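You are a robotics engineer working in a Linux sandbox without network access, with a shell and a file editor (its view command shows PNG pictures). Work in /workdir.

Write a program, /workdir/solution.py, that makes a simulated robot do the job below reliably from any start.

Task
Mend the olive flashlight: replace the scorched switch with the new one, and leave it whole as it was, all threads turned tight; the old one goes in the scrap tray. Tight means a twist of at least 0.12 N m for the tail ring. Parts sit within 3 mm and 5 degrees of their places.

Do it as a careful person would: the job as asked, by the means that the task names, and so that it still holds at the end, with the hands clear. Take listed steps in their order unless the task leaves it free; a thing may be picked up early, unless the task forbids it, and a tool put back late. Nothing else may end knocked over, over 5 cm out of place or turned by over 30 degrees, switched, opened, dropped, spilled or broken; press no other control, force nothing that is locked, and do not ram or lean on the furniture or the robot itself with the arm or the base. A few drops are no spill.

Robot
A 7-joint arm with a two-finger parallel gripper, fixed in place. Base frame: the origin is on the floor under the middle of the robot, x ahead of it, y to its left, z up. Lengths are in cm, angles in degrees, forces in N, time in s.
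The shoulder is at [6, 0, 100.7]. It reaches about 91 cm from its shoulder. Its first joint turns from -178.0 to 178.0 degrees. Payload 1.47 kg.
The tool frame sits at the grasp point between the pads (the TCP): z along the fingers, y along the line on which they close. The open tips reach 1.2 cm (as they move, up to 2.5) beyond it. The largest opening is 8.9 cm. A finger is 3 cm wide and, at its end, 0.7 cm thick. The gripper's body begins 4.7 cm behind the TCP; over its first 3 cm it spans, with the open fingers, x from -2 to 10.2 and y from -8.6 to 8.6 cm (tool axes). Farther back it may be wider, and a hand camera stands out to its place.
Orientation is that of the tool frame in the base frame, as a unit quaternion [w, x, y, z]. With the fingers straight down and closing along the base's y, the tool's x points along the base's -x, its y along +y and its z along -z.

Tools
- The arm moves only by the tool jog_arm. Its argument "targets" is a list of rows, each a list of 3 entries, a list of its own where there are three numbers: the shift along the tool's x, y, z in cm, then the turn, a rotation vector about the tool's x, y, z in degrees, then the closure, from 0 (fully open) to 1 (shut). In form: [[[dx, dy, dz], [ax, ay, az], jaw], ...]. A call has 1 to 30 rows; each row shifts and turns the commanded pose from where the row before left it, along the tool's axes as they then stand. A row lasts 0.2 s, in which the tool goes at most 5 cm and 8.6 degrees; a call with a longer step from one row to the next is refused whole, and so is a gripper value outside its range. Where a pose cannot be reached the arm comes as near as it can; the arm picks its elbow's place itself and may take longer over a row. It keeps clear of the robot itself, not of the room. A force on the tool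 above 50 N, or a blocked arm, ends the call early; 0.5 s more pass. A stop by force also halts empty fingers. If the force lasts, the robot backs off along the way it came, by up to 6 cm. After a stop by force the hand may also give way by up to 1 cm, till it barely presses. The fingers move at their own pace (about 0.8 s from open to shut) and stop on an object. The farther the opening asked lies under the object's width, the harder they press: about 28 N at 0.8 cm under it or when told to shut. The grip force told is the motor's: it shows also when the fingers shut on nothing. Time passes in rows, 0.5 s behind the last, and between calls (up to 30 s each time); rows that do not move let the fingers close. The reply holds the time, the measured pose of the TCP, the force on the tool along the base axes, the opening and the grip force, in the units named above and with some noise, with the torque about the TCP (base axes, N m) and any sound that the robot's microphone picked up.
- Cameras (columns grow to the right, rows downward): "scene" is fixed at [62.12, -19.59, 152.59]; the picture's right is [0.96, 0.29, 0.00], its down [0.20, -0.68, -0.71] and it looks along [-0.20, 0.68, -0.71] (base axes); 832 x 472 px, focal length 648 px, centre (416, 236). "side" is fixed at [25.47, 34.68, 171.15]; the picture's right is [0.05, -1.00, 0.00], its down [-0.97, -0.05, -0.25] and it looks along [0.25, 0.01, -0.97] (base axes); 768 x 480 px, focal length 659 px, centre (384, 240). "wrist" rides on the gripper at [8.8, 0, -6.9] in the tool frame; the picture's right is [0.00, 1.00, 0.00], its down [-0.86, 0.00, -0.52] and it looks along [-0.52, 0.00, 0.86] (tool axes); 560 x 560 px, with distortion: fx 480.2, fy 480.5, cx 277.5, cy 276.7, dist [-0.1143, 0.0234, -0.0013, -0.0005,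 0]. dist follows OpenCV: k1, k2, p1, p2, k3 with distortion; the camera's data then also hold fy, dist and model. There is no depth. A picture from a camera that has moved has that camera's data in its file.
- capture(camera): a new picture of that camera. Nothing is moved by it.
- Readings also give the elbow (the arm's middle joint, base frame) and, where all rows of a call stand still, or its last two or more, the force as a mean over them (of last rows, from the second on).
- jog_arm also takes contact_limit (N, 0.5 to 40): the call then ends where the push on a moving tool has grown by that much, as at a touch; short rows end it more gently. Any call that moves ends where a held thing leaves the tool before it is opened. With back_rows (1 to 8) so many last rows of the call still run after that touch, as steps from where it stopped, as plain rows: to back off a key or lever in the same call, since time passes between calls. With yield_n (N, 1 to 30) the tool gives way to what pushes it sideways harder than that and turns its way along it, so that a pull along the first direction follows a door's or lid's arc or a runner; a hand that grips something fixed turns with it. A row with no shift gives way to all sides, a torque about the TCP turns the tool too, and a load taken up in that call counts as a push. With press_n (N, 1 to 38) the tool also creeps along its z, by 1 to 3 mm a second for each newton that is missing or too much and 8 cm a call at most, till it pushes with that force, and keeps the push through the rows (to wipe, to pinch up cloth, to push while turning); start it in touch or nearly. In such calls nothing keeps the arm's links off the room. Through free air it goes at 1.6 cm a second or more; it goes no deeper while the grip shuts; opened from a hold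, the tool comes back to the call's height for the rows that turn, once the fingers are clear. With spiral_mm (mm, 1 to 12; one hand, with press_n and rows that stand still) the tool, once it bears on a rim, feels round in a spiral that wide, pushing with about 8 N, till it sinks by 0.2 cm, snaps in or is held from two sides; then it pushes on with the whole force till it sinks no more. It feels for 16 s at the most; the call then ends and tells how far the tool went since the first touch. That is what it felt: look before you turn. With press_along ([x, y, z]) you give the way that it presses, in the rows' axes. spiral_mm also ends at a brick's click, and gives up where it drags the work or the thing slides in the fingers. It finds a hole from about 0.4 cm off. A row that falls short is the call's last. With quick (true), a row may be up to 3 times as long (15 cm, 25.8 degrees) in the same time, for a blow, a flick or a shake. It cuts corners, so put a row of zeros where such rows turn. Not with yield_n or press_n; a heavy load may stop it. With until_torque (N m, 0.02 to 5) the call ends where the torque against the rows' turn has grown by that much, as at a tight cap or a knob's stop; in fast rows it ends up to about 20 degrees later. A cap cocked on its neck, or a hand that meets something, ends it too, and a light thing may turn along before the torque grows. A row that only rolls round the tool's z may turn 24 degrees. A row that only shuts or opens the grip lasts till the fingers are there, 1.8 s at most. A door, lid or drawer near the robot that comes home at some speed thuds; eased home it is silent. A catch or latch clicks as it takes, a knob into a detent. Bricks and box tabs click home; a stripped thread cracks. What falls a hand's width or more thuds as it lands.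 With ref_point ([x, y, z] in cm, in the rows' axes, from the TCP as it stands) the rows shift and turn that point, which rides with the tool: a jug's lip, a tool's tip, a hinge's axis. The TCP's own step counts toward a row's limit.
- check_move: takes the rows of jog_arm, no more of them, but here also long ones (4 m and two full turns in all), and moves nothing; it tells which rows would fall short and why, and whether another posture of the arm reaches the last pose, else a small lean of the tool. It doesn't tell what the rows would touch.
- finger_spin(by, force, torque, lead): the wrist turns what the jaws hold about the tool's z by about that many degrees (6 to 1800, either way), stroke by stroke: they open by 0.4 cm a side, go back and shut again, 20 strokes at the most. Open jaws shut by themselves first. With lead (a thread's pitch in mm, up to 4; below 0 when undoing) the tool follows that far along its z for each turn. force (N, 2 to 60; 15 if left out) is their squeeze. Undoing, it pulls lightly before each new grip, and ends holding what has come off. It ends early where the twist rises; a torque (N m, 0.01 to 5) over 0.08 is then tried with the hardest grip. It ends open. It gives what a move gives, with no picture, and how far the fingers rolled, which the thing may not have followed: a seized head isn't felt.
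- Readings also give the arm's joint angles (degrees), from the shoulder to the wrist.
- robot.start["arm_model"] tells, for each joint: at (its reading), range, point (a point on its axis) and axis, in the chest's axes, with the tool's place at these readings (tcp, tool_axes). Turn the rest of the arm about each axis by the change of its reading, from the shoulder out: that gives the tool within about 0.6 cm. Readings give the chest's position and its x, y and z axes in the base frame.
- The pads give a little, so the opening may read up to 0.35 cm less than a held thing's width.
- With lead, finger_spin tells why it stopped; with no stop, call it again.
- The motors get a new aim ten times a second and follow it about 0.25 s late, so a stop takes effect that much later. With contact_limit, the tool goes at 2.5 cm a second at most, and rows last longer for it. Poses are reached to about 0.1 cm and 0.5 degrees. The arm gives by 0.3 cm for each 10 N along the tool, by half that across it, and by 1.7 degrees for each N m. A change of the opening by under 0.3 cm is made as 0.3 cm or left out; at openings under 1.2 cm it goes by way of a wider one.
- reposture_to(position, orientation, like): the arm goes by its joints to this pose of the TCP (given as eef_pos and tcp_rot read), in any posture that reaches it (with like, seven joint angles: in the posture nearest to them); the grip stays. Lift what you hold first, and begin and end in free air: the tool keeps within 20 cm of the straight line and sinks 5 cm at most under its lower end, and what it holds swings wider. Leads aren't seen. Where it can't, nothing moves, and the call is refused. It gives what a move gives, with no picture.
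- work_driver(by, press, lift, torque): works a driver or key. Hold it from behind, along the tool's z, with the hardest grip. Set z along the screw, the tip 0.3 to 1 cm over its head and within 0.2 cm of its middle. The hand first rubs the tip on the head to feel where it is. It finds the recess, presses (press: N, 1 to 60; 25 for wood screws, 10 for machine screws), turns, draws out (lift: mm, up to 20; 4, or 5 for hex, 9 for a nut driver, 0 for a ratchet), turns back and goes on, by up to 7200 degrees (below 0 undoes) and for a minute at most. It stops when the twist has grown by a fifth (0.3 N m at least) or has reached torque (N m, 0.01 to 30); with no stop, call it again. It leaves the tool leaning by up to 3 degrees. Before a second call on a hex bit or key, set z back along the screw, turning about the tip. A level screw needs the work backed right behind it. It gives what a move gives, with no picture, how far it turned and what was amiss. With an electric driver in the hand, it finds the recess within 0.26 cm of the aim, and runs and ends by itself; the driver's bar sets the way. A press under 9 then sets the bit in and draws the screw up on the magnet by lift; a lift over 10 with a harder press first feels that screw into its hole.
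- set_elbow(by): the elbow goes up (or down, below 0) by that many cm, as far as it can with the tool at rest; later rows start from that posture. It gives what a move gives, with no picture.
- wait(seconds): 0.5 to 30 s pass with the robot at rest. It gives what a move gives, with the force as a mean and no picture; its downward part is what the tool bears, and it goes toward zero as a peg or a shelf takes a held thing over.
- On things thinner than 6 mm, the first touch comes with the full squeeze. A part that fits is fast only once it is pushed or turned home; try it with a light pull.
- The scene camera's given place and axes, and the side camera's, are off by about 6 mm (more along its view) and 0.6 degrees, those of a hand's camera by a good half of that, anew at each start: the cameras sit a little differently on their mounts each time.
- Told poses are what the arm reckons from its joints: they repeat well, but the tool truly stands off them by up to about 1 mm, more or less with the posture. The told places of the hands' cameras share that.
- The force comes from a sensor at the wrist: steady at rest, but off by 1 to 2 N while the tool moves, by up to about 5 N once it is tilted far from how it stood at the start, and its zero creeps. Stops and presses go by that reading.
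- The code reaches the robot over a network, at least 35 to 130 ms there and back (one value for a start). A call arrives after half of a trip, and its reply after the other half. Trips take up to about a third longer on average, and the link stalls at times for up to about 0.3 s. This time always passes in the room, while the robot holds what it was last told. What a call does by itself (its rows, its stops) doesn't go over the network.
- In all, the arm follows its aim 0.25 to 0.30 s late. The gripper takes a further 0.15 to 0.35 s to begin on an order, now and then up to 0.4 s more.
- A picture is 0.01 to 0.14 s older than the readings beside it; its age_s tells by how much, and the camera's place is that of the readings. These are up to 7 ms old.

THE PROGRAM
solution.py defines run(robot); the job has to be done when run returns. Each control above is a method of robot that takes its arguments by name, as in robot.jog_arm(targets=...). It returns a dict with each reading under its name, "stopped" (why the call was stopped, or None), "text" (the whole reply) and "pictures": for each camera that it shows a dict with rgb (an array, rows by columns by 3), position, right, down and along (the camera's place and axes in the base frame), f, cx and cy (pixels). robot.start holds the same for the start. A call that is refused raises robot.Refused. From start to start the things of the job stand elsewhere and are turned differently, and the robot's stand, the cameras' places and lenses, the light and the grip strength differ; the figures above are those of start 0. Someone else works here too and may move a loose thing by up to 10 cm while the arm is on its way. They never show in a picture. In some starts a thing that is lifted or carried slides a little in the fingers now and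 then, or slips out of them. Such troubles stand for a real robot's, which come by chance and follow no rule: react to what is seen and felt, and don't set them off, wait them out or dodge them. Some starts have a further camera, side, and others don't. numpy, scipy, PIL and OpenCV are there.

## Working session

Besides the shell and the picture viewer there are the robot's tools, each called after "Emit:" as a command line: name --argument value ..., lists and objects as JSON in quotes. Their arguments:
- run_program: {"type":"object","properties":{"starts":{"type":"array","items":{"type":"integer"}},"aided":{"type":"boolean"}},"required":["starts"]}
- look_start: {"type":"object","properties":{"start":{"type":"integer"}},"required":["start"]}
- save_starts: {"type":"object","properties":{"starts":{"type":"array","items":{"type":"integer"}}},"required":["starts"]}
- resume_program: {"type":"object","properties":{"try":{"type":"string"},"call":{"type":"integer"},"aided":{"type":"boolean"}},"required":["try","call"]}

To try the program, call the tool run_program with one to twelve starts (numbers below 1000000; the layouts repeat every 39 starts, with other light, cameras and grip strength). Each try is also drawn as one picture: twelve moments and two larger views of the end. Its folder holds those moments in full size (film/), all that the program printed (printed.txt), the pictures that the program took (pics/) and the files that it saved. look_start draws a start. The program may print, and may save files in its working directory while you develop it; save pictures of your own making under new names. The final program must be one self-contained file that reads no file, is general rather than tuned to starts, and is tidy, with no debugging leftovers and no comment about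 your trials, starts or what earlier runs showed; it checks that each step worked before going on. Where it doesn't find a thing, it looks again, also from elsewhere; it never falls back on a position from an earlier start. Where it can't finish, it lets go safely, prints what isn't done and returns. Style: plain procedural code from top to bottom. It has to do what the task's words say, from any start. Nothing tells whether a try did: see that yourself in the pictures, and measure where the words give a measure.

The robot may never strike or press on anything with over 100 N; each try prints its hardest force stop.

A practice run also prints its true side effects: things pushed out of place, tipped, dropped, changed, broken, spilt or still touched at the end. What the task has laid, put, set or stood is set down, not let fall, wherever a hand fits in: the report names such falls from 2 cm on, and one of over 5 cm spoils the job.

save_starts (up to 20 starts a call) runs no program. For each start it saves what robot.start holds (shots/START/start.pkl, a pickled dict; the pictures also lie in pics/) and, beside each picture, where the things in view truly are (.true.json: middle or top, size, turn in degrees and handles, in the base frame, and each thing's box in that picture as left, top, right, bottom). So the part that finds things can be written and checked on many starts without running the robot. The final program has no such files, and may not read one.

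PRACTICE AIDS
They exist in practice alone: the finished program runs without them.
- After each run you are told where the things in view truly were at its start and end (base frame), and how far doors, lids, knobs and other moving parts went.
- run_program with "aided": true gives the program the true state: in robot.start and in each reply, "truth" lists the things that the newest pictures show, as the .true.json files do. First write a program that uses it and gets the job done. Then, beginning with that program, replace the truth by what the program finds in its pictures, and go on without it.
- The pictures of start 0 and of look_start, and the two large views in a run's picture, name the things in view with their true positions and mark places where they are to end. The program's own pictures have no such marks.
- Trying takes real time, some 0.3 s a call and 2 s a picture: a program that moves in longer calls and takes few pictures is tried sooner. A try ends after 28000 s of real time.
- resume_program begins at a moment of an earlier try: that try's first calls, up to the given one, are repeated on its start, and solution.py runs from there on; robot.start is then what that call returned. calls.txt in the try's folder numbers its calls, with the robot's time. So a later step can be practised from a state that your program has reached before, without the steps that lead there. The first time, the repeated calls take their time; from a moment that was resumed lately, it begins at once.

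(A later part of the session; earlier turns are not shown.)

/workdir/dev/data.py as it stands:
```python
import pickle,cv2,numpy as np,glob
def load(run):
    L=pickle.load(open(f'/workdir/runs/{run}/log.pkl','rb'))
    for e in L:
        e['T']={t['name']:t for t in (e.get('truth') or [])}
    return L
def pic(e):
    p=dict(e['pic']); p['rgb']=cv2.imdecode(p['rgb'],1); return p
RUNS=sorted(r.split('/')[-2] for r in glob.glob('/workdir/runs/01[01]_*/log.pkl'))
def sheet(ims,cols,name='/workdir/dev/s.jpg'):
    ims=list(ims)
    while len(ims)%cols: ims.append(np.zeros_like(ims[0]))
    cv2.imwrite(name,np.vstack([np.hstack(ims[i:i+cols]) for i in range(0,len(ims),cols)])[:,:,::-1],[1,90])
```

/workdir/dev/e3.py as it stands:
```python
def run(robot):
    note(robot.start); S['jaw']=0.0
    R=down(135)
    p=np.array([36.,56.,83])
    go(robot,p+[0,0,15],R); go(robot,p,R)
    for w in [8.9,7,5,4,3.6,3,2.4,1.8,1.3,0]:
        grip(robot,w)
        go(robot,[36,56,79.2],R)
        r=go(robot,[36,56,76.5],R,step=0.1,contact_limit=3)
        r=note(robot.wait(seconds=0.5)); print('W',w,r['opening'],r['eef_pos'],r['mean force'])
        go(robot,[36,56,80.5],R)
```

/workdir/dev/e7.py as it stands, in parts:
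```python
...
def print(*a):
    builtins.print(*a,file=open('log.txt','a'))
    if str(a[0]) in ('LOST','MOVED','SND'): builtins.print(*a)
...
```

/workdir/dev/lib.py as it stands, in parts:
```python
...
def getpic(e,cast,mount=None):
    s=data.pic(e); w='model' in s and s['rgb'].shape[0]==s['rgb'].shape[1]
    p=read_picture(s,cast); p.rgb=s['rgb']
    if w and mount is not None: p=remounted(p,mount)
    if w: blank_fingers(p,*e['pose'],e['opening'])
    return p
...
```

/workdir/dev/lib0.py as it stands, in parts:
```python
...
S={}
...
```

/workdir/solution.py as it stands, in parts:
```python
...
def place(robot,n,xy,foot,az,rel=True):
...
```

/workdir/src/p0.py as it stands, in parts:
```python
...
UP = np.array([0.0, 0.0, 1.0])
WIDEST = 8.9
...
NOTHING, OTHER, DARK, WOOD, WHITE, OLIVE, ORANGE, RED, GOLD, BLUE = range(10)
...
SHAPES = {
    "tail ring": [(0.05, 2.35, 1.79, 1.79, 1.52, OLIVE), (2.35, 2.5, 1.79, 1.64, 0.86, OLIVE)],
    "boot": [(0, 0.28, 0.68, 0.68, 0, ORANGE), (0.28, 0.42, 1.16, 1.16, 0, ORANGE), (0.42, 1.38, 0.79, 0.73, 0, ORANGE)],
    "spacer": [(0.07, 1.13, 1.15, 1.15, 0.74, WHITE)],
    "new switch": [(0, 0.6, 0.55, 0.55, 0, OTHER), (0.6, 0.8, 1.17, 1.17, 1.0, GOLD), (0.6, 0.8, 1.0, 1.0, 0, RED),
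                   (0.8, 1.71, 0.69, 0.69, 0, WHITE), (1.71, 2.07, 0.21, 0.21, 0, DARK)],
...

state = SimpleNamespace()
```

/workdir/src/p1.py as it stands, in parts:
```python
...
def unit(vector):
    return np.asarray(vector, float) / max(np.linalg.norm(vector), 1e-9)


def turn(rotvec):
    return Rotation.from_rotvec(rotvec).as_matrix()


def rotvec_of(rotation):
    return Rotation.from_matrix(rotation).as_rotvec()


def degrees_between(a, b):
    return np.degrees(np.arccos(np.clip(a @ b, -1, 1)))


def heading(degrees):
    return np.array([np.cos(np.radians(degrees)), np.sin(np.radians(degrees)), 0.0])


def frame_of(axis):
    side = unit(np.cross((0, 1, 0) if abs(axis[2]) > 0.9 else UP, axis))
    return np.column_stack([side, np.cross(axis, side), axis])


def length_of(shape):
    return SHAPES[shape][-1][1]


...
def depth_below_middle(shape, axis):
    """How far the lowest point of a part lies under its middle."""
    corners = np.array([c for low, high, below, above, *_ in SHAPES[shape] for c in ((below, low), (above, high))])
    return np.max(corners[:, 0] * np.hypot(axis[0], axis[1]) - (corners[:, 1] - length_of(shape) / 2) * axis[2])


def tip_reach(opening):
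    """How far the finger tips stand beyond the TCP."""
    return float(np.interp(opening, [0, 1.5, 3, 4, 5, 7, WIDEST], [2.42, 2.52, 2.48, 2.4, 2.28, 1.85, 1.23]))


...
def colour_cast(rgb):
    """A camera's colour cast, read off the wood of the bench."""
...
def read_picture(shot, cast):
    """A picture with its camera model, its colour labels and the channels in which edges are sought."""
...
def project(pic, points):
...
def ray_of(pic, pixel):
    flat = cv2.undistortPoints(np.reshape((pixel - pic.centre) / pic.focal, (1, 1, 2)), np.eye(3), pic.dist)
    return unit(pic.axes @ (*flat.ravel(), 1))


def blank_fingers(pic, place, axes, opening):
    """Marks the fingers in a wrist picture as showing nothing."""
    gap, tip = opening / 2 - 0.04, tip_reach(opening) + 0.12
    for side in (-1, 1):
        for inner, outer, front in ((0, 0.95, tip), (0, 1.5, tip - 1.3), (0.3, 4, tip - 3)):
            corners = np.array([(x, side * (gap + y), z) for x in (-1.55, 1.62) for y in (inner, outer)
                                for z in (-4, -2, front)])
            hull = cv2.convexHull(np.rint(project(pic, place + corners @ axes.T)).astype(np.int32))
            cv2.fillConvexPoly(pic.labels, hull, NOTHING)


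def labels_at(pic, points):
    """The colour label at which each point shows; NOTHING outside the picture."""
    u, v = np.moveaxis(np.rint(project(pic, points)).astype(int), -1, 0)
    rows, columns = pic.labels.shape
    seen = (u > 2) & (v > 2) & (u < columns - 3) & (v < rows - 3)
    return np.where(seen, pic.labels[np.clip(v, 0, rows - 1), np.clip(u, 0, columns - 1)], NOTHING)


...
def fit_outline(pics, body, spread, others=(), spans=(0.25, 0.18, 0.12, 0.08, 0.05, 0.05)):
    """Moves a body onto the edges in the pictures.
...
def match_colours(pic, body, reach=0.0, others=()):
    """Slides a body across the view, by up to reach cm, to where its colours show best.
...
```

View /workdir/dev/s.jpg

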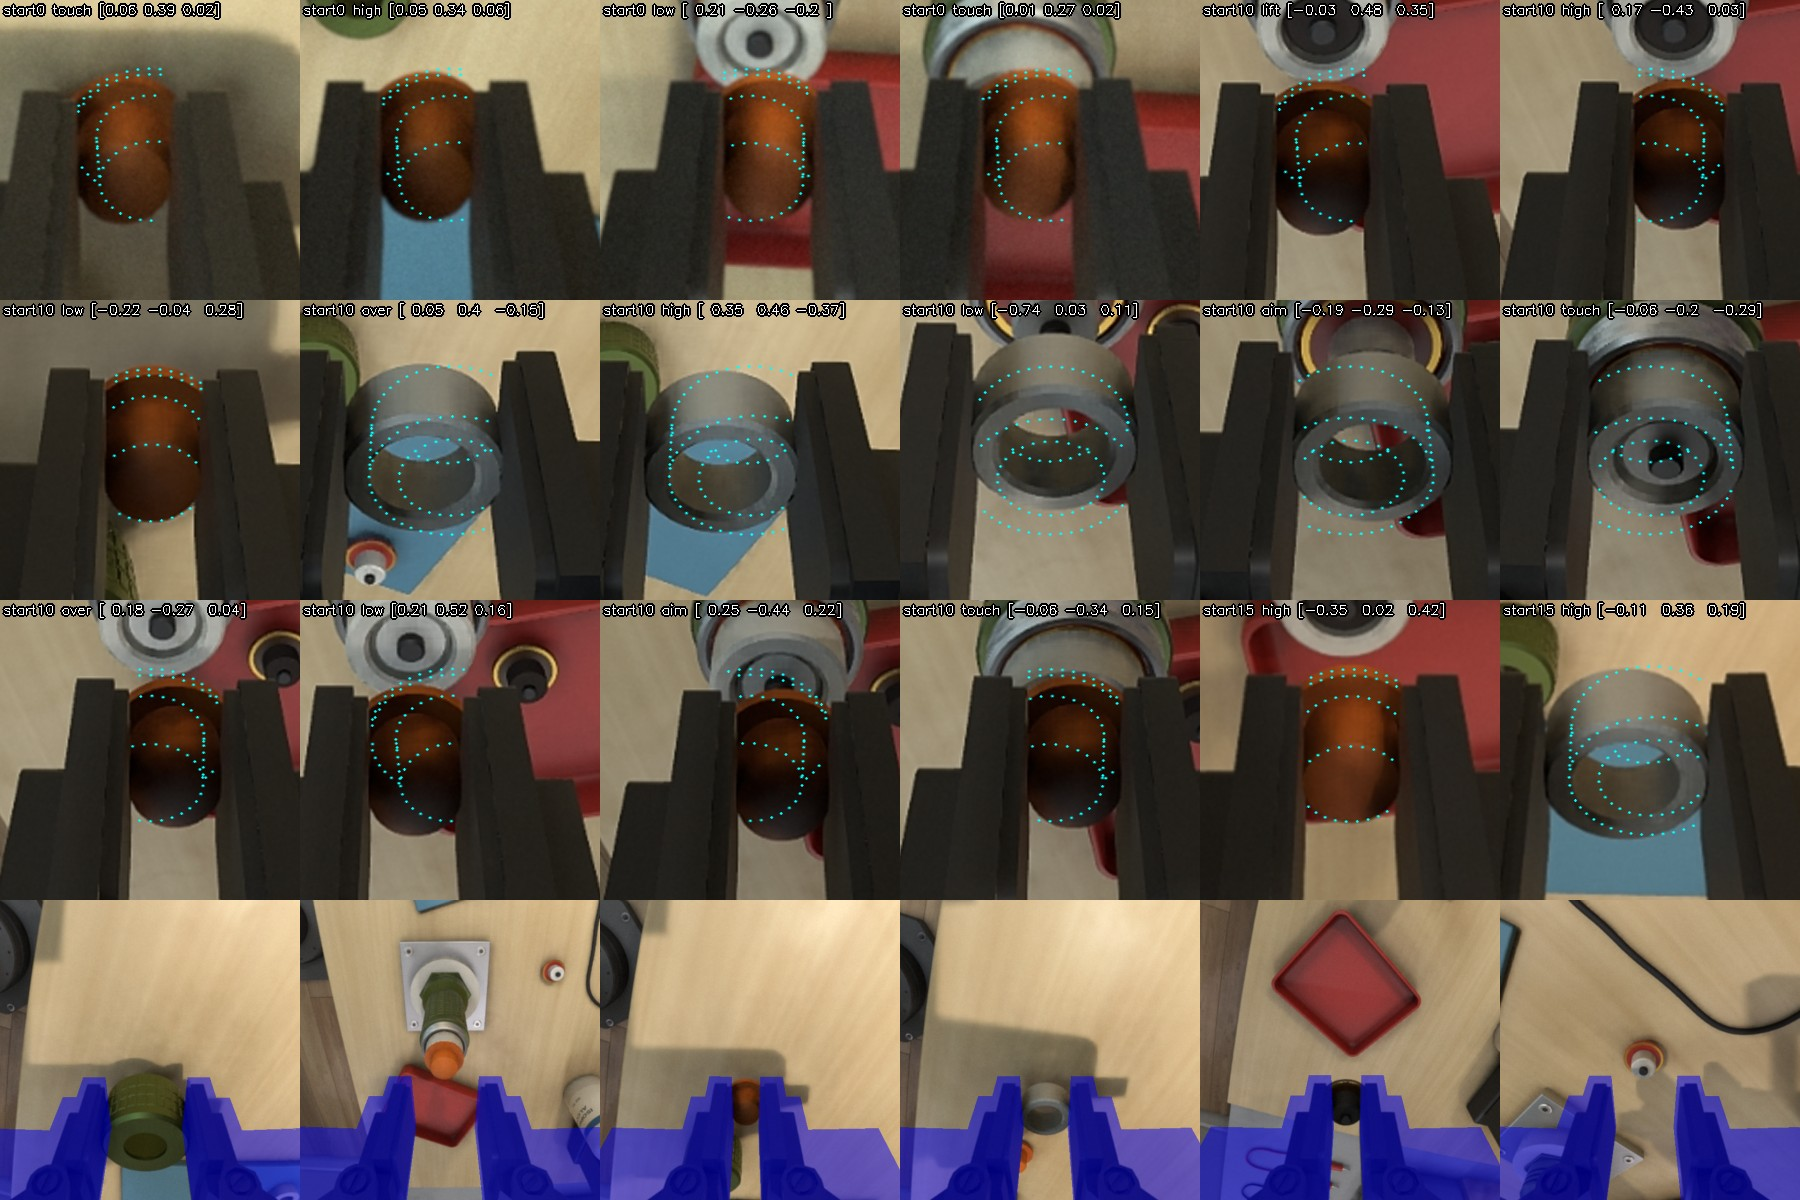

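```bash
cd /workdir; cat > dev/t4.py <<'E'
exec(open('/workdir/dev/lib.py').read())
for run in RUNS:
    L=load(run); last={}
    for e in L:
        k=e['tag'].split(':')
        if k[0] in('pre','post'): last.pop(k[1],None)
        if k[0] not in('grip','lift','high','over','low','aim','touch') or k[1] not in e['T']: continue
        T=e['T'][k[1]]; P,A=e['pose']; o=A.T@(T['centre']-P)
        if k[1] in last and (np.abs(o-last[k[1]][0]).max()>0.15 or abs(T['tilt']-last[k[1]][1])>2): print(run,e['tag'],last[k[1]][0],'->',o,'tilt',last[k[1]][1],T['tilt'],'op',e['opening'])
        last[k[1]]=o,T['tilt']
E
python3 dev/t4.py
```

```text
010_start6 over:switch boot [ 0.15 -0.03  2.46] -> [0.1  0.04 2.71] tilt 0 0 op 1.29
010_start9 over:switch boot [ 0.23 -0.04  2.81] -> [0.07 0.03 2.8 ] tilt 1 1 op 1.33
010_start9 low:switch boot [0.07 0.03 2.8 ] -> [0.23 0.06 2.85] tilt 1 1 op 1.33
011_start46 over:switch spacer [0.03 0.03 2.2 ] -> [-5.98  0.5  18.75] tilt 1 0 op 1.81
011_start62 over:switch spacer [-0.05  0.03  2.17] -> [-0.06 -0.07  2.33] tilt 0 0 op 2.28
011_start63 over:tail ring [0.   0.02 1.41] -> [ 0.15 -0.04  1.59] tilt 1 0 op 3.56
011_start63 over:new switch [-0.03  0.06  2.54] -> [-0.07 -0.01  2.7 ] tilt 0 0 op 1.4
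011_start63 over:tail ring [0.   0.05 1.43] -> [-0.15 -0.02  2.02] tilt 1 1 op 3.56
011_start65 high:new switch [ 0.05 -0.08  2.66] -> [0.11 0.03 2.45] tilt 1 0 op 1.4
011_start65 low:switch boot [-0.16 -0.1   2.54] -> [-0.   -0.06  2.59] tilt 0 1 op 1.28
011_start65 aim:switch boot [-0.   -0.06  2.59] -> [-0.01  0.04  2.37] tilt 1 1 op 1.28
011_start67 touch:switch boot [0.01 0.01 2.44] -> [0.   0.05 2.45] tilt 1 8 op 1.31
011_start67 touch:switch spacer [-0.11  0.05  2.16] -> [-0.06  0.01  2.18] tilt 1 5 op 2.23
011_start67 lift:switch spacer [2.78 1.1  9.53] -> [2.67 1.14 9.32] tilt 0 0 op 1.77
011_start67 high:switch spacer [2.67 1.14 9.32] -> [2.56 1.07 9.55] tilt 0 0 op 1.77
011_start69 over:tail ring [0.01 0.13 1.68] -> [ 0.14 -0.03  1.67] tilt 1 1 op 3.64
011_start69 lift:switch spacer [-0.03 -0.05  2.28] -> [-0.12 -0.05  4.71] tilt 0 90 op 1.6
011_start69 high:switch spacer [-0.12 -0.05  4.71] -> [-0.15 -0.02 18.87] tilt 90 90 op 1.8
011_start74 over:switch spacer [-0.    0.08  2.17] -> [-0.2   0.01  2.2 ] tilt 0 0 op 2.31
```

```bash
cd /workdir; cat > src/p2.py <<'E'
# ---------------------------------------------------------------- the arm

class Trouble(Exception):
    """A step that did not work and cannot be mended."""


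def note(reply):
    state.reply = reply
    return reply


def pose():
    return np.array(state.reply["eef_pos"], float), Rotation.from_quat(np.roll(state.reply["tcp_rot"], -1)).as_matrix()


def pointing(way, azimuth):
    """Tool axes with z along way, tipped there from straight down with x towards the azimuth."""
    level = np.column_stack([heading(azimuth), heading(azimuth - 90), -UP])
    return turn(unit(np.cross(-UP, way)) * np.radians(degrees_between(-UP, way))) @ level


def bearing(point):
    return np.degrees(np.arctan2(point[1] - state.shoulder[1], point[0] - state.shoulder[0]))


def read_arm_model(start):
    model, origin, axes = start["arm_model"], np.array(start["chest position"]), np.array(start["chest axes"])
    state.pivots = origin + np.array(model["point"] + [model["tcp"]]) @ axes
    state.hinges = np.array([unit(axis) for axis in model["axis"]]) @ axes
    state.rest, state.rest_axes = np.array(model["at"]), (np.array(model["tool_axes"]) @ axes).T
    state.limits, state.shoulder = np.array(model["range"]), state.pivots[0]


def arm_at(joints):
    """The joints' points with the TCP last, their axes, and the tool's axes."""
    rotation, points, hinges = np.eye(3), [state.pivots[0]], []
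    for i, own in enumerate(turn(state.hinges * np.radians(joints - state.rest)[:, None])):
        hinges.append(rotation @ state.hinges[i])
        rotation = rotation @ own
        points.append(points[-1] + rotation @ (state.pivots[i + 1] - state.pivots[i]))
    return np.array(points), np.array(hinges), rotation @ state.rest_axes


def joints_for(place, axes):
    """Joint angles with the elbow up that reach the pose with room to spare, or None."""
    base = bearing(place - 25 * axes[:, 2])
    roll = (base - np.degrees(np.arctan2(axes[1, 1], axes[0, 1])) + 90) % 360 - 180
    joints, free = np.array([base, 20, 0, 90, 0, 70, roll]), [0, 1, 3, 4, 5, 6]
    for _ in range(25):
        points, hinges, reached = arm_at(joints)
        miss = np.r_[place - points[-1], 30 * rotvec_of(axes @ reached.T)]
        if np.linalg.norm(miss) < 0.02:
            inside = (joints > state.limits[:, 0] + 10).all() and (joints < state.limits[:, 1] - 10).all()
            return joints if inside and joints[3] > 24 and joints[5] > 12 else None
        slopes = np.c_[np.cross(hinges, points[-1] - points[:-1]), 30 * hinges][free]
        step = np.degrees(np.linalg.solve(slopes @ slopes.T + np.eye(6), slopes @ miss))
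        joints[free] += step / max(1, np.abs(step).max() / 25)
    return None


def closure():
    return float(np.clip(1 - state.opening / WIDEST, 0, 1))


def grip(opening):
    state.opening = opening
    return note(state.robot.jog_arm(targets=[[[0, 0, 0], [0, 0, 0], closure()]]))["opening"]


def move(place, axes=None, step=4.0, **limits):
    """Moves the tool in a straight line; tells whether it got there."""
    start, start_axes = pose()
    axes = start_axes if axes is None else axes
    rotvec = rotvec_of(start_axes.T @ axes)
    count = int(max(np.linalg.norm(place - start) / step, np.degrees(np.linalg.norm(rotvec)) / 8)) + 1
    rows = [[((place - start) / count @ start_axes @ turn(rotvec * i / count)).tolist(),
             np.degrees(rotvec / count).tolist(), closure()] for i in range(count)]
    for first in range(0, count, 30):
        if note(state.robot.jog_arm(targets=rows[first:first + 30], **limits))["stopped"]:
            return False
    return np.linalg.norm(pose()[0] - place) < 0.3


def settle(place, axes):
    """Moves to a nearby pose and trims off what is left."""
    for _ in range(3):
        arrived = move(place, axes, step=1.5, contact_limit=10)
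        if not arrived or np.linalg.norm(pose()[0] - place) < 0.035:
            break
    return arrived


def feel(place, force):
    """Creeps towards a place; tells whether something was touched on the way."""
    return not move(place, step=0.1, contact_limit=force)


def swing(place, axes):
    """Goes to a pose by the joints, into the posture with the elbow up."""
    joints = joints_for(place, axes)
    if joints is None:
        raise Trouble("a pose is out of reach")
    quaternion = np.roll(Rotation.from_matrix(axes).as_quat(), 1)
    return note(state.robot.reposture_to(position=place.tolist(), orientation=quaternion.tolist(), like=joints.tolist()))


def load():
    return note(state.robot.wait(seconds=0.5))["mean force"][2]


E
cat > dev/e8.py <<'E'
def sh(t):
    r=state.reply; print(t,r['time_s'],r['eef_pos'],r['joint angles'],r['opening'],r['contact_force'],r['moment'][2],r['stopped'] and r['stopped'][:30])
def run(robot):
    state.robot=robot; note(robot.start); state.opening=8.9; read_arm_model(robot.start)
    T={t['name']:t for t in robot.start['truth']}; c=np.array(T['tail ring']['centre']); b=bearing(c)
    for z,d in ((100,0),(96,120),(96,-120),(96,0)):
        P=np.array([c[0],c[1],z]); A=pointing(-UP,b+d); r=swing(P,A); sh('swing'); 
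    print(joints_for(P,A).round(1), r['text'][-300:])
    grip(2.2); move(P-UP*2,A); feel(P-UP*4,3); sh('touch'); top=pose()[0][2]-tip_reach(2.2); print(top, load())
    move(P-UP*2); grip(5); P[2]=90.7; settle(P,A); move(P,pointing(-UP,b+150)); settle(P,pointing(-UP,b+150)); sh('ready')
    sgn=-1
    for i in range(5):
        f0=load(); grip(2.8)
        r=note(robot.jog_arm(targets=[[[0,0,0],[0,0,0],closure()]]+[[[0,0,-0.15*20/360],[0,0,20*sgn*-1*-1],closure()]]*14)); sh('stroke')
        if i>=3:
            p=pose()[0]; move(p+UP*0.5,step=0.3); f=load()-f0; print('weight',f)
            if f>-1.5: break
            move(p,step=0.3)
        grip(5); r=note(robot.jog_arm(targets=[[[0,0,0],[0,0,-20*sgn],closure()]]*14)); sh('back')
    P[2]=96; move(P); r=swing(P+(-8,8,0),A); sh('carry'); robot.capture(camera='wrist')
E
sed -i 's/pointing(-UP,b+150)/pointing(-UP,b-140)/g' dev/e8.py
cat src/p0.py src/p1.py src/p2.py dev/e8.py > solution.py
cat > dev/t5.py <<'E'
exec(open('/workdir/dev/lib.py').read())
st=pickle.load(open('shots/0/start.pkl','rb')); read_arm_model(st)
for z in (79,96,100):
  for r in (25,30,40,55,66,67,68,69,70,71,72):
    t=time.time(); j=joints_for(np.array([6+r,0,z]),pointing(-UP,40)); print(z,r,j if j is None else j.round(0),round(time.time()-t,3))
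for a,b in [((46,0,96),(74,0,96)),((40,30,96),(68,-9,96))]:
    j0,j1=[joints_for(np.array(p,float),pointing(-UP,40)) for p in (a,b)]
    print([round(arm_at(j0+(j1-j0)*s)[0][-1][2],1) for s in np.linspace(0,1,7)])
E
python3 dev/t5.py
```

```text
79 25 None 0.004
79 30 [ -0. -11.   0. 163.  -0.  28. -40.] 0.001
79 40 [ -0.   6.   0. 143.  -0.  30. -40.] 0.001
79 55 [ -0.  29.   0. 109.  -0.  42. -40.] 0.001
79 66 [ -0.  49.   0.  75.   0.  57. -40.] 0.001
79 67 [ -0.  51.   0.  70.   0.  58. -40.] 0.001
79 68 [ -0.  54.   0.  66.   0.  61. -40.] 0.001
79 69 [ -0.  57.   0.  60.   0.  63. -40.] 0.001
79 70 [ -0.  60.   0.  54.   0.  66. -40.] 0.001
79 71 [ -0.  64.   0.  47.   0.  69. -40.] 0.001
79 72 [ -0.  70.   0.  36.   0.  74. -40.] 0.001
96 25 [ -0. -46.   0. 156.  -0.  71. -40.] 0.001
96 30 [ -0. -34.   0. 149.  -0.  65. -40.] 0.001
96 40 [ -0. -13.   0. 132.  -0.  61. -40.] 0.001
96 55 [ -0.  16.   0.  98.  -0.  66. -40.] 0.0
96 66 [ -0.  41.   0.  59.   0.  80. -40.] 0.001
96 67 [ -0.  45.   0.  53.   0.  82. -40.] 0.001
96 68 [ -0.  49.   0.  46.   0.  85. -40.] 0.001
96 69 [ -0.  56.   0.  34.   0.  90. -40.] 0.001
96 70 None 0.003
96 71 None 0.003
96 72 None 0.004
100 25 [ -0. -47.   0. 149.  -0.  77. -40.] 0.001
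100 30 [ -0. -35.   0. 143.  -0.  72. -40.] 0.001
100 40 [ -0. -15.   0. 127.  -0.  68. -40.] 0.001
100 55 [ -0.  14.   0.  93.  -0.  72. -40.] 0.0
100 66 [ -0.  43.   0.  50.   0.  87. -40.] 0.001
100 67 [ -0.  48.   0.  41.   0.  91. -40.] 0.001
100 68 None 0.004
100 69 None 0.003
100 70 None 0.003
100 71 None 0.003
100 72 None 0.004
[np.float64(96.0), np.float64(98.1), np.float64(99.4), np.float64(99.7), np.float64(99.2), np.float64(97.9), np.float64(96.0)]
[np.float64(96.0), np.float64(96.7), np.float64(97.1), np.float64(97.2), np.float64(97.0), np.float64(96.6), np.float64(96.0)]
```

Emit:
run_program --starts '[55,67]' --aided true

```text
start 55: the program ran to its end; ended at 83 s after 40 calls; force stops 0; side effects: ts ring is still touched; picture: runs/012_start55/film.png
truly, at the start (base frame, cm): new switch middle [46.3, 42.9, 77.1], turned 3.0 degrees; switch boot middle [61.9, 28.0, 90.4], turned -45.0 degrees; tail ring middle [61.9, 28.0, 89.1], turned -45.0 degrees; scrap top [70.4, 16.4, 76.5], turned -52.0 degrees; repair board middle [52.6, 35.8, 76.8], turned -52.0 degrees; olive flashlight middle [61.9, 28.0, 82.8], turned -45.0 degrees
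truly, at the end (base frame, cm): new switch middle [46.3, 42.9, 77.1], turned 3.0 degrees; switch spacer middle [61.9, 27.9, 89.3], turned -44.0 degrees; switch boot middle [61.9, 27.9, 90.4], turned -44.0 degrees; tail ring middle [54.0, 36.0, 94.4], turned -145.0 degrees; scorched switch middle [61.9, 28.0, 88.9], turned -44.0 degrees; scrap top [70.4, 16.4, 76.5], turned -52.0 degrees; olive flashlight middle [61.9, 27.9, 82.8], turned -44.0 degrees; repair board middle [52.6, 35.8, 76.8], turned -52.0 degrees; soldering iron cord middle [70.2, 49.1, 76.7]; scrap tray middle [70.4, 16.4, 77.3], turned -52.0 degrees; alcohol bottle cap middle [85.5, 31.1, 89.4], turned -35.0 degrees; solder spool middle [55.6, 63.3, 78.2], turned -15.0 degrees; soldering iron middle [68.8, 64.7, 80.7], turned 45.0 degrees; solder station heat dial middle [80.6, 50.8, 79.5], turned to -120.0 degrees (shut -120.0, open 120.0); alcohol bottle middle [85.5, 31.1, 83.0], turned -35.0 degrees; solder station power switch middle [83.5, 49.1, 79.4], turned to -12.0 degrees (shut -12.0, open 12.0)
truly, parts that move: solder station heat dial turns from -120 (shut) to 120 (open) degrees: -120 at the start, -120 to -120 on the way, -120 at the end; fume fan switch turns from -12 (shut) to 12 (open) degrees: -12 at the start, -12 to -12 on the way, -12 at the end; solder station power switch turns from -12 (shut) to 12 (open) degrees: -12 at the start, -12 to -12 on the way, -12 at the end; fume fan rotor turns from 0 (shut) to 360 (open) degrees: 0 at the start, 0 to 0 on the way, 0 at the end
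swing 3.5 [61.94, 28.01, 100.0] [26.8, 31.9, -0.2, 67.8, 0.0, 80.4, -0.1] 8.87 [0.3, 0.0, 0.2] 0.01 None
swing 6.6 [61.93, 27.98, 95.97] [26.4, 31.8, 0.2, 74.6, -0.2, 73.7, -119.8] 8.87 [0.0, 0.1, -0.2] 0.0 None
swing 12.1 [61.88, 28.02, 96.0] [27.6, 31.6, -1.5, 74.8, 0.9, 73.5, 119.4] 8.87 [-0.1, 0.0, -0.1] 0.0 None
swing 15.3 [61.93, 28.01, 96.01] [25.5, 31.9, 1.5, 74.3, -0.8, 73.9, 0.4] 8.87 [-0.4, -0.2, 0.4] 0.0 None
[26.6 31.7  0.  74.6  0.  73.7  0. ] 0.001, 0.973, 0.23, -0.001]
contact_force: [-0.4, -0.2, 0.4]
moment: [0.01, -0.07, 0.0]
opening: 8.87
finger_force: 0.0
joint angles: [25.5, 31.9, 1.5, 74.3, -0.8, 73.9, 0.4]
elbow: [23.9, 8.7, 122.82]
chest position: [0.0, -0.0, 100.7]
chest axes: [[1.0, 0.0, 0.0], [0.0, 1.0, 0.0], [0.0, 0.0, 1.0]]
touch 21.5 [61.83, 28.01, 92.91] [25.6, 32.4, 1.5, 78.7, -1.0, 68.9, 0.7] 2.16 [-0.4, -0.2, 0.8] 0.01 stopped in row 15: the force o
90.40866666666666 0.68
ready 35.2 [61.87, 28.05, 90.71] [42.3, 34.9, -21.4, 80.8, 13.1, 66.6, 132.5] 4.96 [0.2, 0.0, 0.1] 0.0 None
stroke 41.9 [61.87, 28.0, 90.84] [8.1, 35.8, 25.7, 80.1, -16.1, 67.8, -131.0] 3.64 [0.2, -0.2, 0.3] -0.03 None
back 46.6 [61.9, 28.01, 90.83] [41.8, 35.0, -20.9, 80.3, 12.8, 67.2, 133.2] 5.03 [0.1, 0.2, 0.1] 0.0 None
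stroke 53.2 [61.9, 28.04, 90.97] [7.9, 36.0, 26.3, 79.8, -16.6, 68.1, -130.3] 3.55 [1.7, -0.6, 0.3] -0.03 None
back 57.9 [61.85, 28.07, 90.99] [43.0, 35.3, -22.6, 79.8, 13.9, 67.8, 132.5] 5.0 [-0.3, 0.2, 0.0] 0.01 None
stroke 64.6 [61.89, 28.05, 91.08] [7.4, 35.9, 26.9, 79.9, -16.9, 68.1, -130.3] 3.64 [0.7, -0.8, 0.1] -0.02 None
back 69.2 [61.82, 28.07, 91.05] [42.5, 35.0, -21.9, 80.1, 13.4, 67.5, 132.9] 5.03 [0.3, -0.1, -0.1] 0.01 None
stroke 76.0 [61.91, 28.01, 91.19] [7.1, 36.1, 27.4, 79.5, -17.2, 68.6, -130.3] 3.6 [0.0, -0.3, 0.0] 0.0 None
weight -0.53
carry 82.8 [53.93, 35.97, 96.01] [36.4, 25.7, 0.6, 83.8, -0.1, 70.5, 10.2] 3.6 [0.0, 0.0, 0.1] -0.01 None

start 67: the program ran to its end; ended at 80 s after 36 calls; force stops 0; side effects: ts ring is still touched; picture: runs/012_start67/film.png
truly, at the start (base frame, cm): new switch middle [33.6, 45.0, 77.1], turned -25.0 degrees; switch boot middle [54.8, 35.0, 90.4], turned -45.0 degrees; tail ring middle [54.8, 35.0, 89.1], turned -45.0 degrees; scrap top [63.2, 21.9, 76.5], turned -44.0 degrees; scrap tray middle [63.2, 21.9, 77.3], turned -44.0 degrees; olive flashlight middle [54.8, 35.0, 82.8], turned -45.0 degrees
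truly, at the end (base frame, cm): new switch middle [33.6, 45.0, 77.1], turned -25.0 degrees; switch spacer middle [54.8, 35.0, 89.3], turned -44.0 degrees; switch boot middle [54.8, 35.0, 90.4], turned -44.0 degrees; tail ring middle [46.8, 43.0, 94.4], turned -146.0 degrees; scorched switch middle [54.8, 35.0, 88.9], turned -44.0 degrees; scrap top [63.2, 21.9, 76.5], turned -44.0 degrees; olive flashlight middle [54.8, 35.0, 82.8], turned -44.0 degrees; repair board middle [47.6, 45.7, 76.8], turned -50.0 degrees; soldering iron cord middle [63.1, 56.2, 76.7]; solder spool middle [48.5, 70.3, 78.2], turned -15.0 degrees; alcohol bottle cap middle [78.5, 38.2, 89.4], turned -35.0 degrees; scrap tray middle [63.2, 21.9, 77.3], turned -44.0 degrees; soldering iron middle [61.8, 71.7, 80.7], turned 45.0 degrees; solder station heat dial middle [73.5, 57.9, 79.5], turned to -120.0 degrees (shut -120.0, open 120.0); alcohol bottle middle [78.5, 38.2, 83.0], turned -35.0 degrees; solder station power switch middle [76.5, 56.2, 79.4], turned to -12.0 degrees (shut -12.0, open 12.0)
truly, parts that move: solder station heat dial turns from -120 (shut) to 120 (open) degrees: -120 at the start, -120 to -120 on the way, -120 at the end; solder station power switch turns from -12 (shut) to 12 (open) degrees: -12 at the start, -12 to -12 on the way, -12 at the end; fume fan rotor turns from 0 (shut) to 360 (open) degrees: 0 at the start, 0 to 0 on the way, 0 at the end
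swing 3.5 [54.85, 35.0, 99.98] [35.5, 25.7, 0.1, 77.3, 0.1, 77.2, -0.1] 8.88 [-0.2, -0.2, 0.2] 0.0 None
swing 6.7 [54.77, 34.97, 95.99] [34.0, 26.0, 2.1, 83.4, -1.0, 70.7, -119.5] 8.88 [0.2, -0.1, 0.1] 0.0 None
swing 12.1 [54.77, 35.0, 96.0] [37.3, 25.8, -2.2, 83.7, 1.1, 70.3, 119.2] 8.88 [-0.2, 0.1, 0.1] 0.0 None
swing 15.2 [54.8, 34.99, 95.95] [34.7, 26.1, 1.2, 83.2, -0.5, 70.8, 0.1] 8.88 [-0.1, -0.3, 0.1] -0.01 None
[35.6 26.   0.  83.4 -0.  70.6 -0. ] .952, 0.308, -0.001]
contact_force: [-0.1, -0.3, 0.1]
moment: [0.04, -0.01, -0.01]
opening: 8.88
finger_force: 0.1
joint angles: [34.7, 26.1, 1.2, 83.2, -0.5, 70.8, 0.1]
elbow: [20.42, 10.11, 124.69]
chest position: [0.01, 0.01, 100.68]
chest axes: [[1.0, 0.0, 0.0], [0.0, 1.0, 0.0], [0.0, 0.0, 1.0]]
touch 21.1 [54.83, 34.99, 92.9] [34.6, 27.1, 1.3, 86.8, -0.6, 66.1, 0.7] 2.21 [-0.5, -0.4, 0.8] -0.01 stopped in row 15: the force o
90.39866666666667 0.43
ready 31.2 [54.79, 35.01, 90.71] [51.4, 29.5, -19.9, 88.9, 10.8, 63.6, 133.0] 4.99 [-0.3, 0.0, 0.2] 0.0 None
stroke 37.7 [54.8, 34.92, 90.83] [15.4, 30.3, 25.7, 88.6, -13.9, 64.3, -131.9] 3.61 [-1.9, 0.4, 0.7] 0.01 None
back 42.5 [54.8, 34.93, 90.78] [51.7, 29.2, -20.3, 89.2, 11.2, 63.3, 132.9] 4.99 [-0.1, 0.1, 0.4] 0.0 None
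stroke 49.1 [54.81, 34.97, 90.93] [15.7, 30.2, 25.3, 88.5, -13.6, 64.4, -132.2] 3.63 [-0.9, 0.5, 0.2] 0.0 None
back 53.9 [54.84, 34.89, 90.87] [51.6, 29.2, -20.4, 89.0, 11.1, 63.6, 133.2] 5.04 [0.0, -0.4, 0.3] -0.02 None
stroke 61.2 [54.81, 35.0, 91.03] [16.0, 30.3, 25.1, 88.1, -13.5, 64.8, -132.0] 3.56 [-0.9, -0.8, -0.1] -0.02 None
back 66.6 [54.83, 34.99, 91.04] [51.6, 29.3, -20.3, 88.6, 11.0, 63.9, 132.8] 4.99 [-0.2, 0.3, 0.4] -0.01 None
stroke 73.4 [54.81, 34.97, 91.18] [15.8, 30.0, 25.2, 88.4, -13.4, 64.6, -132.2] 3.63 [-0.4, 0.6, -0.1] -0.01 None
weight -0.69
carry 80.1 [46.79, 43.02, 95.93] [44.5, 24.4, 2.6, 85.8, -1.2, 69.8, 11.7] 3.63 [0.0, 0.2, -0.2] -0.01 None
```

```bash
cd /workdir; python3 - <<'E'
s=open('src/p1.py').read()
a=s.index('def blank_fingers'); b=s.index('def labels_at')
s=s[:a]+'''def blanked(pic, *solids):
    """The picture with convex solids, each given by its corners, marked as showing nothing."""
    labels = pic.labels.copy()
    for corners in solids:
        cv2.fillConvexPoly(labels, cv2.convexHull(np.rint(project(pic, corners)).astype(np.int32)), NOTHING)
    return SimpleNamespace(**{**vars(pic), "labels": labels})


def finger_solids(place, axes, opening):
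    gap, tip = opening / 2 - 0.04, tip_reach(opening) + 0.12
    return [place + np.array([(x, side * (gap + y), z) for x in (-1.55, 1.62) for y in widths
                              for z in (-4, -2, front)]) @ axes.T
            for side in (-1, 1) for widths, front in (((0, 0.95), tip), ((0, 1.5), tip - 1.3), ((0.3, 3), tip - 3))]


def solid_round(foot, axis, rims):
    """Corners of a round solid with the given (radius, height) rims."""
    return np.array([foot + frame_of(axis) @ (radius * heading(angle) + height * UP)
                     for radius, height in rims for angle in range(0, 360, 20)])


'''+s[b:]
open('src/p1.py','w').write(s)
s=open('dev/lib.py').read()
s=s.replace("if w: blank_fingers(p,*e['pose'],e['opening'])","if w: p=blanked(p,*finger_solids(*e['pose'],e['opening']))")
open('dev/lib.py','w').write(s)
s=open('src/p0.py').read()
s=s.replace('''state = SimpleNamespace()
''','''# The tilts at which a loose part can lie, and the height of its foot over the neck's when it is in its seat.
RESTS = {"tail ring": (0, 90, 180), "boot": (0, 30, 112, 180), "spacer": (0, 90), "nest": (0,),
         "new switch": (0, 33, 118, 145), "old switch": (0, 33, 118, 145)}
SEATS = {"old switch": 0.0, "new switch": 0.0, "spacer": 0.8, "boot": 1.75, "tail ring": 0.48}

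# Heights over the bench, and the sides of the flat things on it.
NECK_HEIGHT, SOCKET_HEIGHT, PLATE_HEIGHT, MAT_HEIGHT, TRAY_FLOOR, TRAY_RIM = 11.8, 2.6, 0.8, 0.6, 0.4, 2.4
PLATE_SIDES, MAT_SIDES, TRAY_SIDES = (9, 9), (10.4, 15), (9.8, 11.8)
CELL, CELLS = 0.25, 360

state = SimpleNamespace()
''')
open('src/p0.py','w').write(s)
E
cat > src/p3.py <<'E'
# ---------------------------------------------------------------- the map of the bench

def map_points(height, every=1):
    """The map's cells as points at a height over the bench."""
    steps = (np.arange(0, CELLS, every) + every / 2) * CELL
    x, y = np.meshgrid(state.corner[0] + steps, state.corner[1] + steps, indexing="ij")
    return np.stack([x, y, np.full(x.shape, state.corner[2] + height)], -1)


def cells_of(points):
    cells = np.clip(((points[..., :2] - state.corner[:2]) / CELL).astype(int), 0, CELLS - 1)
    return cells[..., 0], cells[..., 1]


def disc(radius):
    return cv2.getStructuringElement(cv2.MORPH_ELLIPSE, (2 * round(radius / CELL) + 1,) * 2)


def distance_from(point):
    return np.linalg.norm(map_points(0)[..., :2] - point[:2], axis=-1)


def depth_in(mask):
    return cv2.distanceTransform(mask.astype(np.uint8), cv2.DIST_L2, 5) * CELL


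def on_floor(point):
    return np.array([point[0], point[1], state.floor[cells_of(point)]])


def without_flashlight(pic):
    return blanked(pic, solid_round(state.neck, UP, ((2.75, SOCKET_HEIGHT - NECK_HEIGHT), (2.75, -7.5))),
                   solid_round(state.neck, UP, ((2.1, -8), (2.1, 2.6), (1, 3.4))))


def find_rectangle(pics, colour, height, sides):
    """The cells of the patch of one colour that comes nearest to the given sides, and by how much it misses them."""
    labels = np.array([labels_at(pic, map_points(height)) for pic in pics])
    patches = ((labels == colour).sum(0) > 0.5 * (labels != NOTHING).sum(0)).astype(np.uint8)
    cells, least = np.zeros(patches.shape, np.uint8), np.inf
    for contour in cv2.findContours(cv2.morphologyEx(patches, cv2.MORPH_OPEN, disc(0.5)), cv2.RETR_EXTERNAL,
                                    cv2.CHAIN_APPROX_SIMPLE)[0]:
        box = cv2.minAreaRect(contour)
        miss = np.abs((np.sort(box[1]) + 1) * CELL - sides).max()
        if miss < least and min(box[1]) * CELL > 3:
            cells, least = cv2.fillConvexPoly(0 * cells, np.rint(cv2.boxPoints(box)).astype(np.int32), 1), miss
    return cells > 0, least


def carve_clutter(pics):
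    """Heights of what stands on the bench: each column ends where the bare bench shows through it."""
    bare = cv2.dilate((state.mat | state.tray | state.plate).astype(np.uint8), disc(1.5)) > 0
    solid, heights = np.ones((CELLS // 3,) * 2, bool), np.zeros((CELLS // 3,) * 2, np.float32)
    for height in np.arange(0, 17, 1.5):
        points, clear, seen = map_points(height, 3), 0, 0
        for pic in pics:
            labels = labels_at(pic, points)
            behind = points + (points - pic.eye) * height / (pic.eye[2] - points[0, 0, 2])
            clear = clear + ((labels == WOOD) | bare[cells_of(behind)] & np.isin(labels, (WHITE, RED, BLUE)))
            seen = seen + (labels != NOTHING)
        solid &= clear < np.clip(0.45 * seen, 1, 2)
        heights[solid] = height + 1.5
    heights = cv2.morphologyEx(heights, cv2.MORPH_OPEN, np.ones((3, 3)))
    heights = cv2.resize(heights, (CELLS, CELLS), interpolation=cv2.INTER_NEAREST)
    return heights * (~bare & (distance_from(state.neck) > 7))


def draw_map():
    """Works out what parts can rest on, and what the hand has to keep off."""
    radius = distance_from(state.neck)
    floor = np.select([radius < 3.5, state.plate, state.tray, state.mat],
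                      [SOCKET_HEIGHT, PLATE_HEIGHT, TRAY_FLOOR, MAT_HEIGHT])
    fixed = np.select([radius < 1.7, radius < 2.6, state.tray & (depth_in(state.tray) < 1)],
                      [NECK_HEIGHT + 0.9, 4.5, TRAY_RIM])
    state.floor = state.corner[2] + floor
    state.heights = state.corner[2] + np.maximum.reduce([floor, fixed, state.clutter])


def loose_things(pic, body=None):
    """The cells in which a picture shows something lying about, apart from the given body."""
    pic = without_flashlight(pic)
    if body:
        radius = max(piece[2] for piece in SHAPES[body[0]]) + 0.3
        pic = blanked(pic, solid_round(body[1], body[2], ((radius, -0.2), (radius, length_of(body[0]) + 0.2))))
    labels = labels_at(pic, map_points(MAT_HEIGHT))
    odd = ~np.isin(labels, (NOTHING, WOOD, BLUE))
    for cells, colour in ((state.plate, WHITE), (state.tray, RED)):
        odd &= (labels != colour) | (cv2.dilate(cells.astype(np.uint8), disc(1.5)) == 0)
    odd = cv2.morphologyEx(odd.astype(np.uint8), cv2.MORPH_OPEN, np.ones((2, 2)))
    return cv2.morphologyEx(cv2.morphologyEx(odd, cv2.MORPH_CLOSE, disc(0.75)), cv2.MORPH_OPEN, disc(0.5)) > 0


# ---------------------------------------------------------------- finding things in pictures

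def spot_tail(pic):
    """The ray to an orange button ringed with olive, and a rough range along it; None if none shows."""
    count, blobs, stats, centres = cv2.connectedComponentsWithStats((pic.labels == ORANGE).astype(np.uint8))
    best, found = 0.45, None
    for i in range(1, count):
        radius = np.sqrt(stats[i, cv2.CC_STAT_AREA] / np.pi) + 0.5
        around = np.rint([centres[i] + (1.45 * radius + 1) * heading(angle)[:2] for angle in range(0, 360, 10)])
        u, v = np.clip(around.astype(int), 0, np.array(blobs.shape[::-1]) - 1).T
        share = np.mean(pic.labels[v, u] == OLIVE)
        if radius > 3 and share > best:
            best, found = share, (pic.eye, ray_of(pic, centres[i]), 0.85 * pic.focal[0] / radius)
    return found


def meeting_point(sightings):
    """The point that agrees best with some (eye, ray, rough range) sightings."""
    weights = [np.eye(3) - np.outer(ray, ray) * (1 - (8 / reach) ** 2) for _, ray, reach in sightings]
    return np.linalg.solve(sum(weights), sum(w @ (eye + ray * reach) for w, (eye, ray, reach) in zip(weights, sightings)))


def judged(pics, body, spread, others=()):
    """A body fitted to pictures, with a score from 0 to 1 for its edges and colours."""
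    body, support, _ = fit_outline(pics, body, spread, others)
    return (support + match_colours(pics[-1], body, others=others)[1]) / 2, body


def axes_at(tilts):
    return [UP * np.cos(np.radians(tilt)) + heading(azimuth) * np.sin(np.radians(tilt))
            for tilt in tilts for azimuth in (range(0, 360, 30) if tilt % 180 else (0,))]


def best_pose(pic, shape, ground, tilts, rise=0.12):
    """Tries the ways in which a part can lie near a point of the ground; returns the best score and body."""
    tries = []
    for axis in axes_at(tilts):
        middle = ground + UP * depth_below_middle(shape, axis)
        shift, score = match_colours(pic, (shape, middle - axis * length_of(shape) / 2, axis), 1.0)
        way = middle + shift - pic.eye
        middle = pic.eye + way * (middle[2] - pic.eye[2]) / way[2]
        tries.append((score + 0.1 * (abs(axis[2]) > 0.99), (shape, middle - axis * length_of(shape) / 2, axis)))
    tries.sort(key=lambda entry: -entry[0])
    if tries[0][0] < 0.15:
        return 0.0, tries[0][1]
    return max((judged([pic], body, (0.3, 0.3, rise, 0.12, 0.12)) for _, body in tries[:5]), key=lambda entry: entry[0])


def patches_like(pic, shape):
    """Points of the bench where a part's colours show in a patch of its size, best first."""
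    points = map_points(0)
    points[..., 2] = state.floor + 0.9
    labels, radius = labels_at(pic, points), max(piece[2] for piece in SHAPES[shape])
    inner, outer = (disc(r) / disc(r).sum() for r in (radius, 2 * radius))
    response = np.zeros(labels.shape, np.float32)
    for colour in {piece[5] for piece in SHAPES[shape]} - {OTHER}:
        mask = (labels == colour).astype(np.float32)
        response += np.maximum(cv2.filter2D(mask, -1, inner) - 1.7 * cv2.filter2D(mask, -1, outer), 0)
    found = []
    while len(found) < 6 and response.max() > 0.06:
        found.append(on_floor(points[np.unravel_index(response.argmax(), response.shape)]))
        response[distance_from(found[-1]) < 2] = 0
    return found


def find_part(pic, shape):
    """The best score and body of a part lying in view, where no other kind of thing fits better."""
    pic, best = without_flashlight(pic), (0.0, None)
    for ground in patches_like(pic, shape):
        score, body = best_pose(pic, shape, ground, RESTS[shape])
        if score > max(best[0], 0.35) and all(best_pose(pic, rival, ground, RESTS[rival])[0] < score
                                              for rival in RESTS if rival != shape):
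            best = score, body
        if best[0] > 0.65:
            break
    return best


E
cat > dev/t6.py <<'E'
exec(open('/workdir/dev/lib.py').read())
for s in range(39):
    st=pickle.load(open(f'shots/{s}/start.pkl','rb')); S=[]; out=[]
    T={t['name']:t for f in glob.glob(f'shots/{s}/pics/*.true.json') for t in json.load(open(f))['things']}; c=np.array(T['tail ring']['centre'])+(0,0,1.8)
    for cam,sh in st['pictures'].items():
        p=read_picture(sh,colour_cast(sh['rgb'])); r=spot_tail(p)
        if r: S.append(r); out.append(f"{cam[:2]} {np.linalg.norm(np.cross(c-r[0],r[1])):.1f} {r[2]/np.linalg.norm(c-r[0]):.2f}")
    print(s,out,meeting_point(S)-c if S else None)
E
python3 dev/t6.py
```

```text
0 ['sc 1.5 1.15', 'wr 1.0 0.94', 'si 0.5 0.98'] [-0.62  0.02 -0.91]
1 ['sc 1.4 0.99', 'si 0.4 0.96'] [ 0.47 -0.57  0.02]
2 ['sc 0.9 1.19', 'si 0.5 0.97'] [0.34 0.28 1.01]
3 ['sc 1.0 1.01', 'si 0.5 1.01'] [-0.37  0.08 -0.97]
4 ['sc 1.8 1.01', 'wr 0.6 0.88', 'si 0.3 1.06'] [ 0.04  0.22 -1.24]
5 ['sc 0.6 1.00', 'wr 0.4 0.97', 'si 0.2 0.98'] [-0.02  0.37 -0.14]
6 ['sc 0.6 1.12', 'wr 0.8 1.00', 'si 0.2 0.98'] [-0.22  0.22 -0.52]
7 ['sc 1.0 1.12', 'wr 0.7 1.12', 'si 0.7 0.97'] [ 0.91  0.15 -0.58]
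8 ['sc 0.7 1.13', 'si 0.6 0.96'] [-0.1   0.33 -0.62]
9 ['sc 0.4 1.14', 'wr 0.2 0.97', 'si 0.4 0.96'] [ 0.09  0.32 -0.17]
10 ['sc 1.0 1.09', 'si 0.3 0.95'] [ 0.07 -0.31 -1.41]
11 ['sc 0.2 1.16', 'wr 0.3 0.97', 'si 0.1 0.96'] [ 0.02 -0.13  0.01]
12 ['sc 1.2 1.17', 'wr 0.3 1.00', 'si 0.7 0.93'] [0.34 0.53 0.04]
13 ['sc 0.3 0.96', 'si 0.1 0.96'] [ 0.14 -0.02 -0.23]
14 ['sc 0.5 1.07', 'wr 0.3 0.93', 'si 1.5 1.04'] [ 0.11 -0.65 -0.12]
15 ['sc 0.2 1.08', 'wr 0.2 1.01', 'si 1.1 0.99'] [ 0.11 -0.44  0.04]
16 ['sc 0.6 1.13', 'wr 0.6 0.97', 'si 0.9 0.99'] [-0.35  0.55 -0.38]
17 ['sc 1.3 1.16', 'wr 0.1 0.95', 'si 0.4 1.00'] [-0.1  -0.6  -0.15]
18 ['sc 0.4 1.07', 'si 0.2 0.99'] [-0.27 -0.04 -0.17]
19 ['sc 0.5 1.17', 'wr 0.6 0.91', 'si 0.5 1.04'] [-0.36  0.08 -0.21]
20 ['sc 1.2 1.04', 'si 0.5 0.99'] [ 0.11 -0.48 -1.09]
21 ['sc 0.7 1.20', 'wr 0.3 0.98', 'si 0.4 0.99'] [-0.46 -0.17 -0.04]
22 ['sc 0.8 1.13', 'wr 0.4 1.13', 'si 0.1 0.97'] [ 0.   -0.35 -0.03]
23 ['sc 0.7 1.23', 'wr 0.3 0.93', 'si 0.7 0.98'] [0.34 0.13 0.16]
24 ['sc 1.4 1.13', 'si 0.8 0.99'] [-0.01  0.05 -1.6 ]
25 ['sc 1.0 0.95', 'wr 0.6 1.00', 'si 0.4 0.96'] [ 0.06 -0.3  -0.48]
26 ['sc 0.7 1.08', 'wr 0.2 1.00', 'si 1.0 1.04'] [-0.46  0.04  0.7 ]
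27 ['sc 1.1 1.07', 'wr 0.4 1.00', 'si 1.0 0.96'] [-0.74 -0.37  0.09]
28 ['sc 0.5 1.07', 'wr 0.3 0.97', 'si 1.4 1.06'] [-0.45  0.24  0.6 ]
29 ['sc 0.6 1.06', 'wr 0.4 0.89', 'si 0.4 1.00'] [-0.06 -0.36  0.43]
30 ['sc 0.4 1.17', 'wr 0.6 0.98', 'si 0.7 0.98'] [-0.55  0.28 -0.11]
31 ['sc 0.4 1.13', 'wr 0.1 1.01', 'si 0.1 0.99'] [-0.08 -0.07 -0.19]
32 ['sc 1.5 0.99', 'si 0.3 0.99'] [-0.38 -0.1   1.72]
33 ['sc 1.2 1.09', 'wr 0.5 1.00', 'si 0.5 1.02'] [ 0.09  0.22 -1.31]
34 ['sc 0.6 1.07', 'wr 0.2 0.97', 'si 0.6 1.00'] [-0.5   0.17  0.19]
35 ['sc 0.7 1.05', 'si 0.1 0.98'] [-0.23 -0.19  0.86]
36 ['sc 0.9 1.14', 'si 0.7 0.97'] [ 0.1   0.81 -0.63]
37 ['sc 0.1 1.17', 'wr 0.5 0.98', 'si 0.6 0.96'] [ 0.15 -0.03 -0.33]
38 ['sc 0.1 1.00', 'si 0.2 0.99'] [0.04 0.12 0.14]
```

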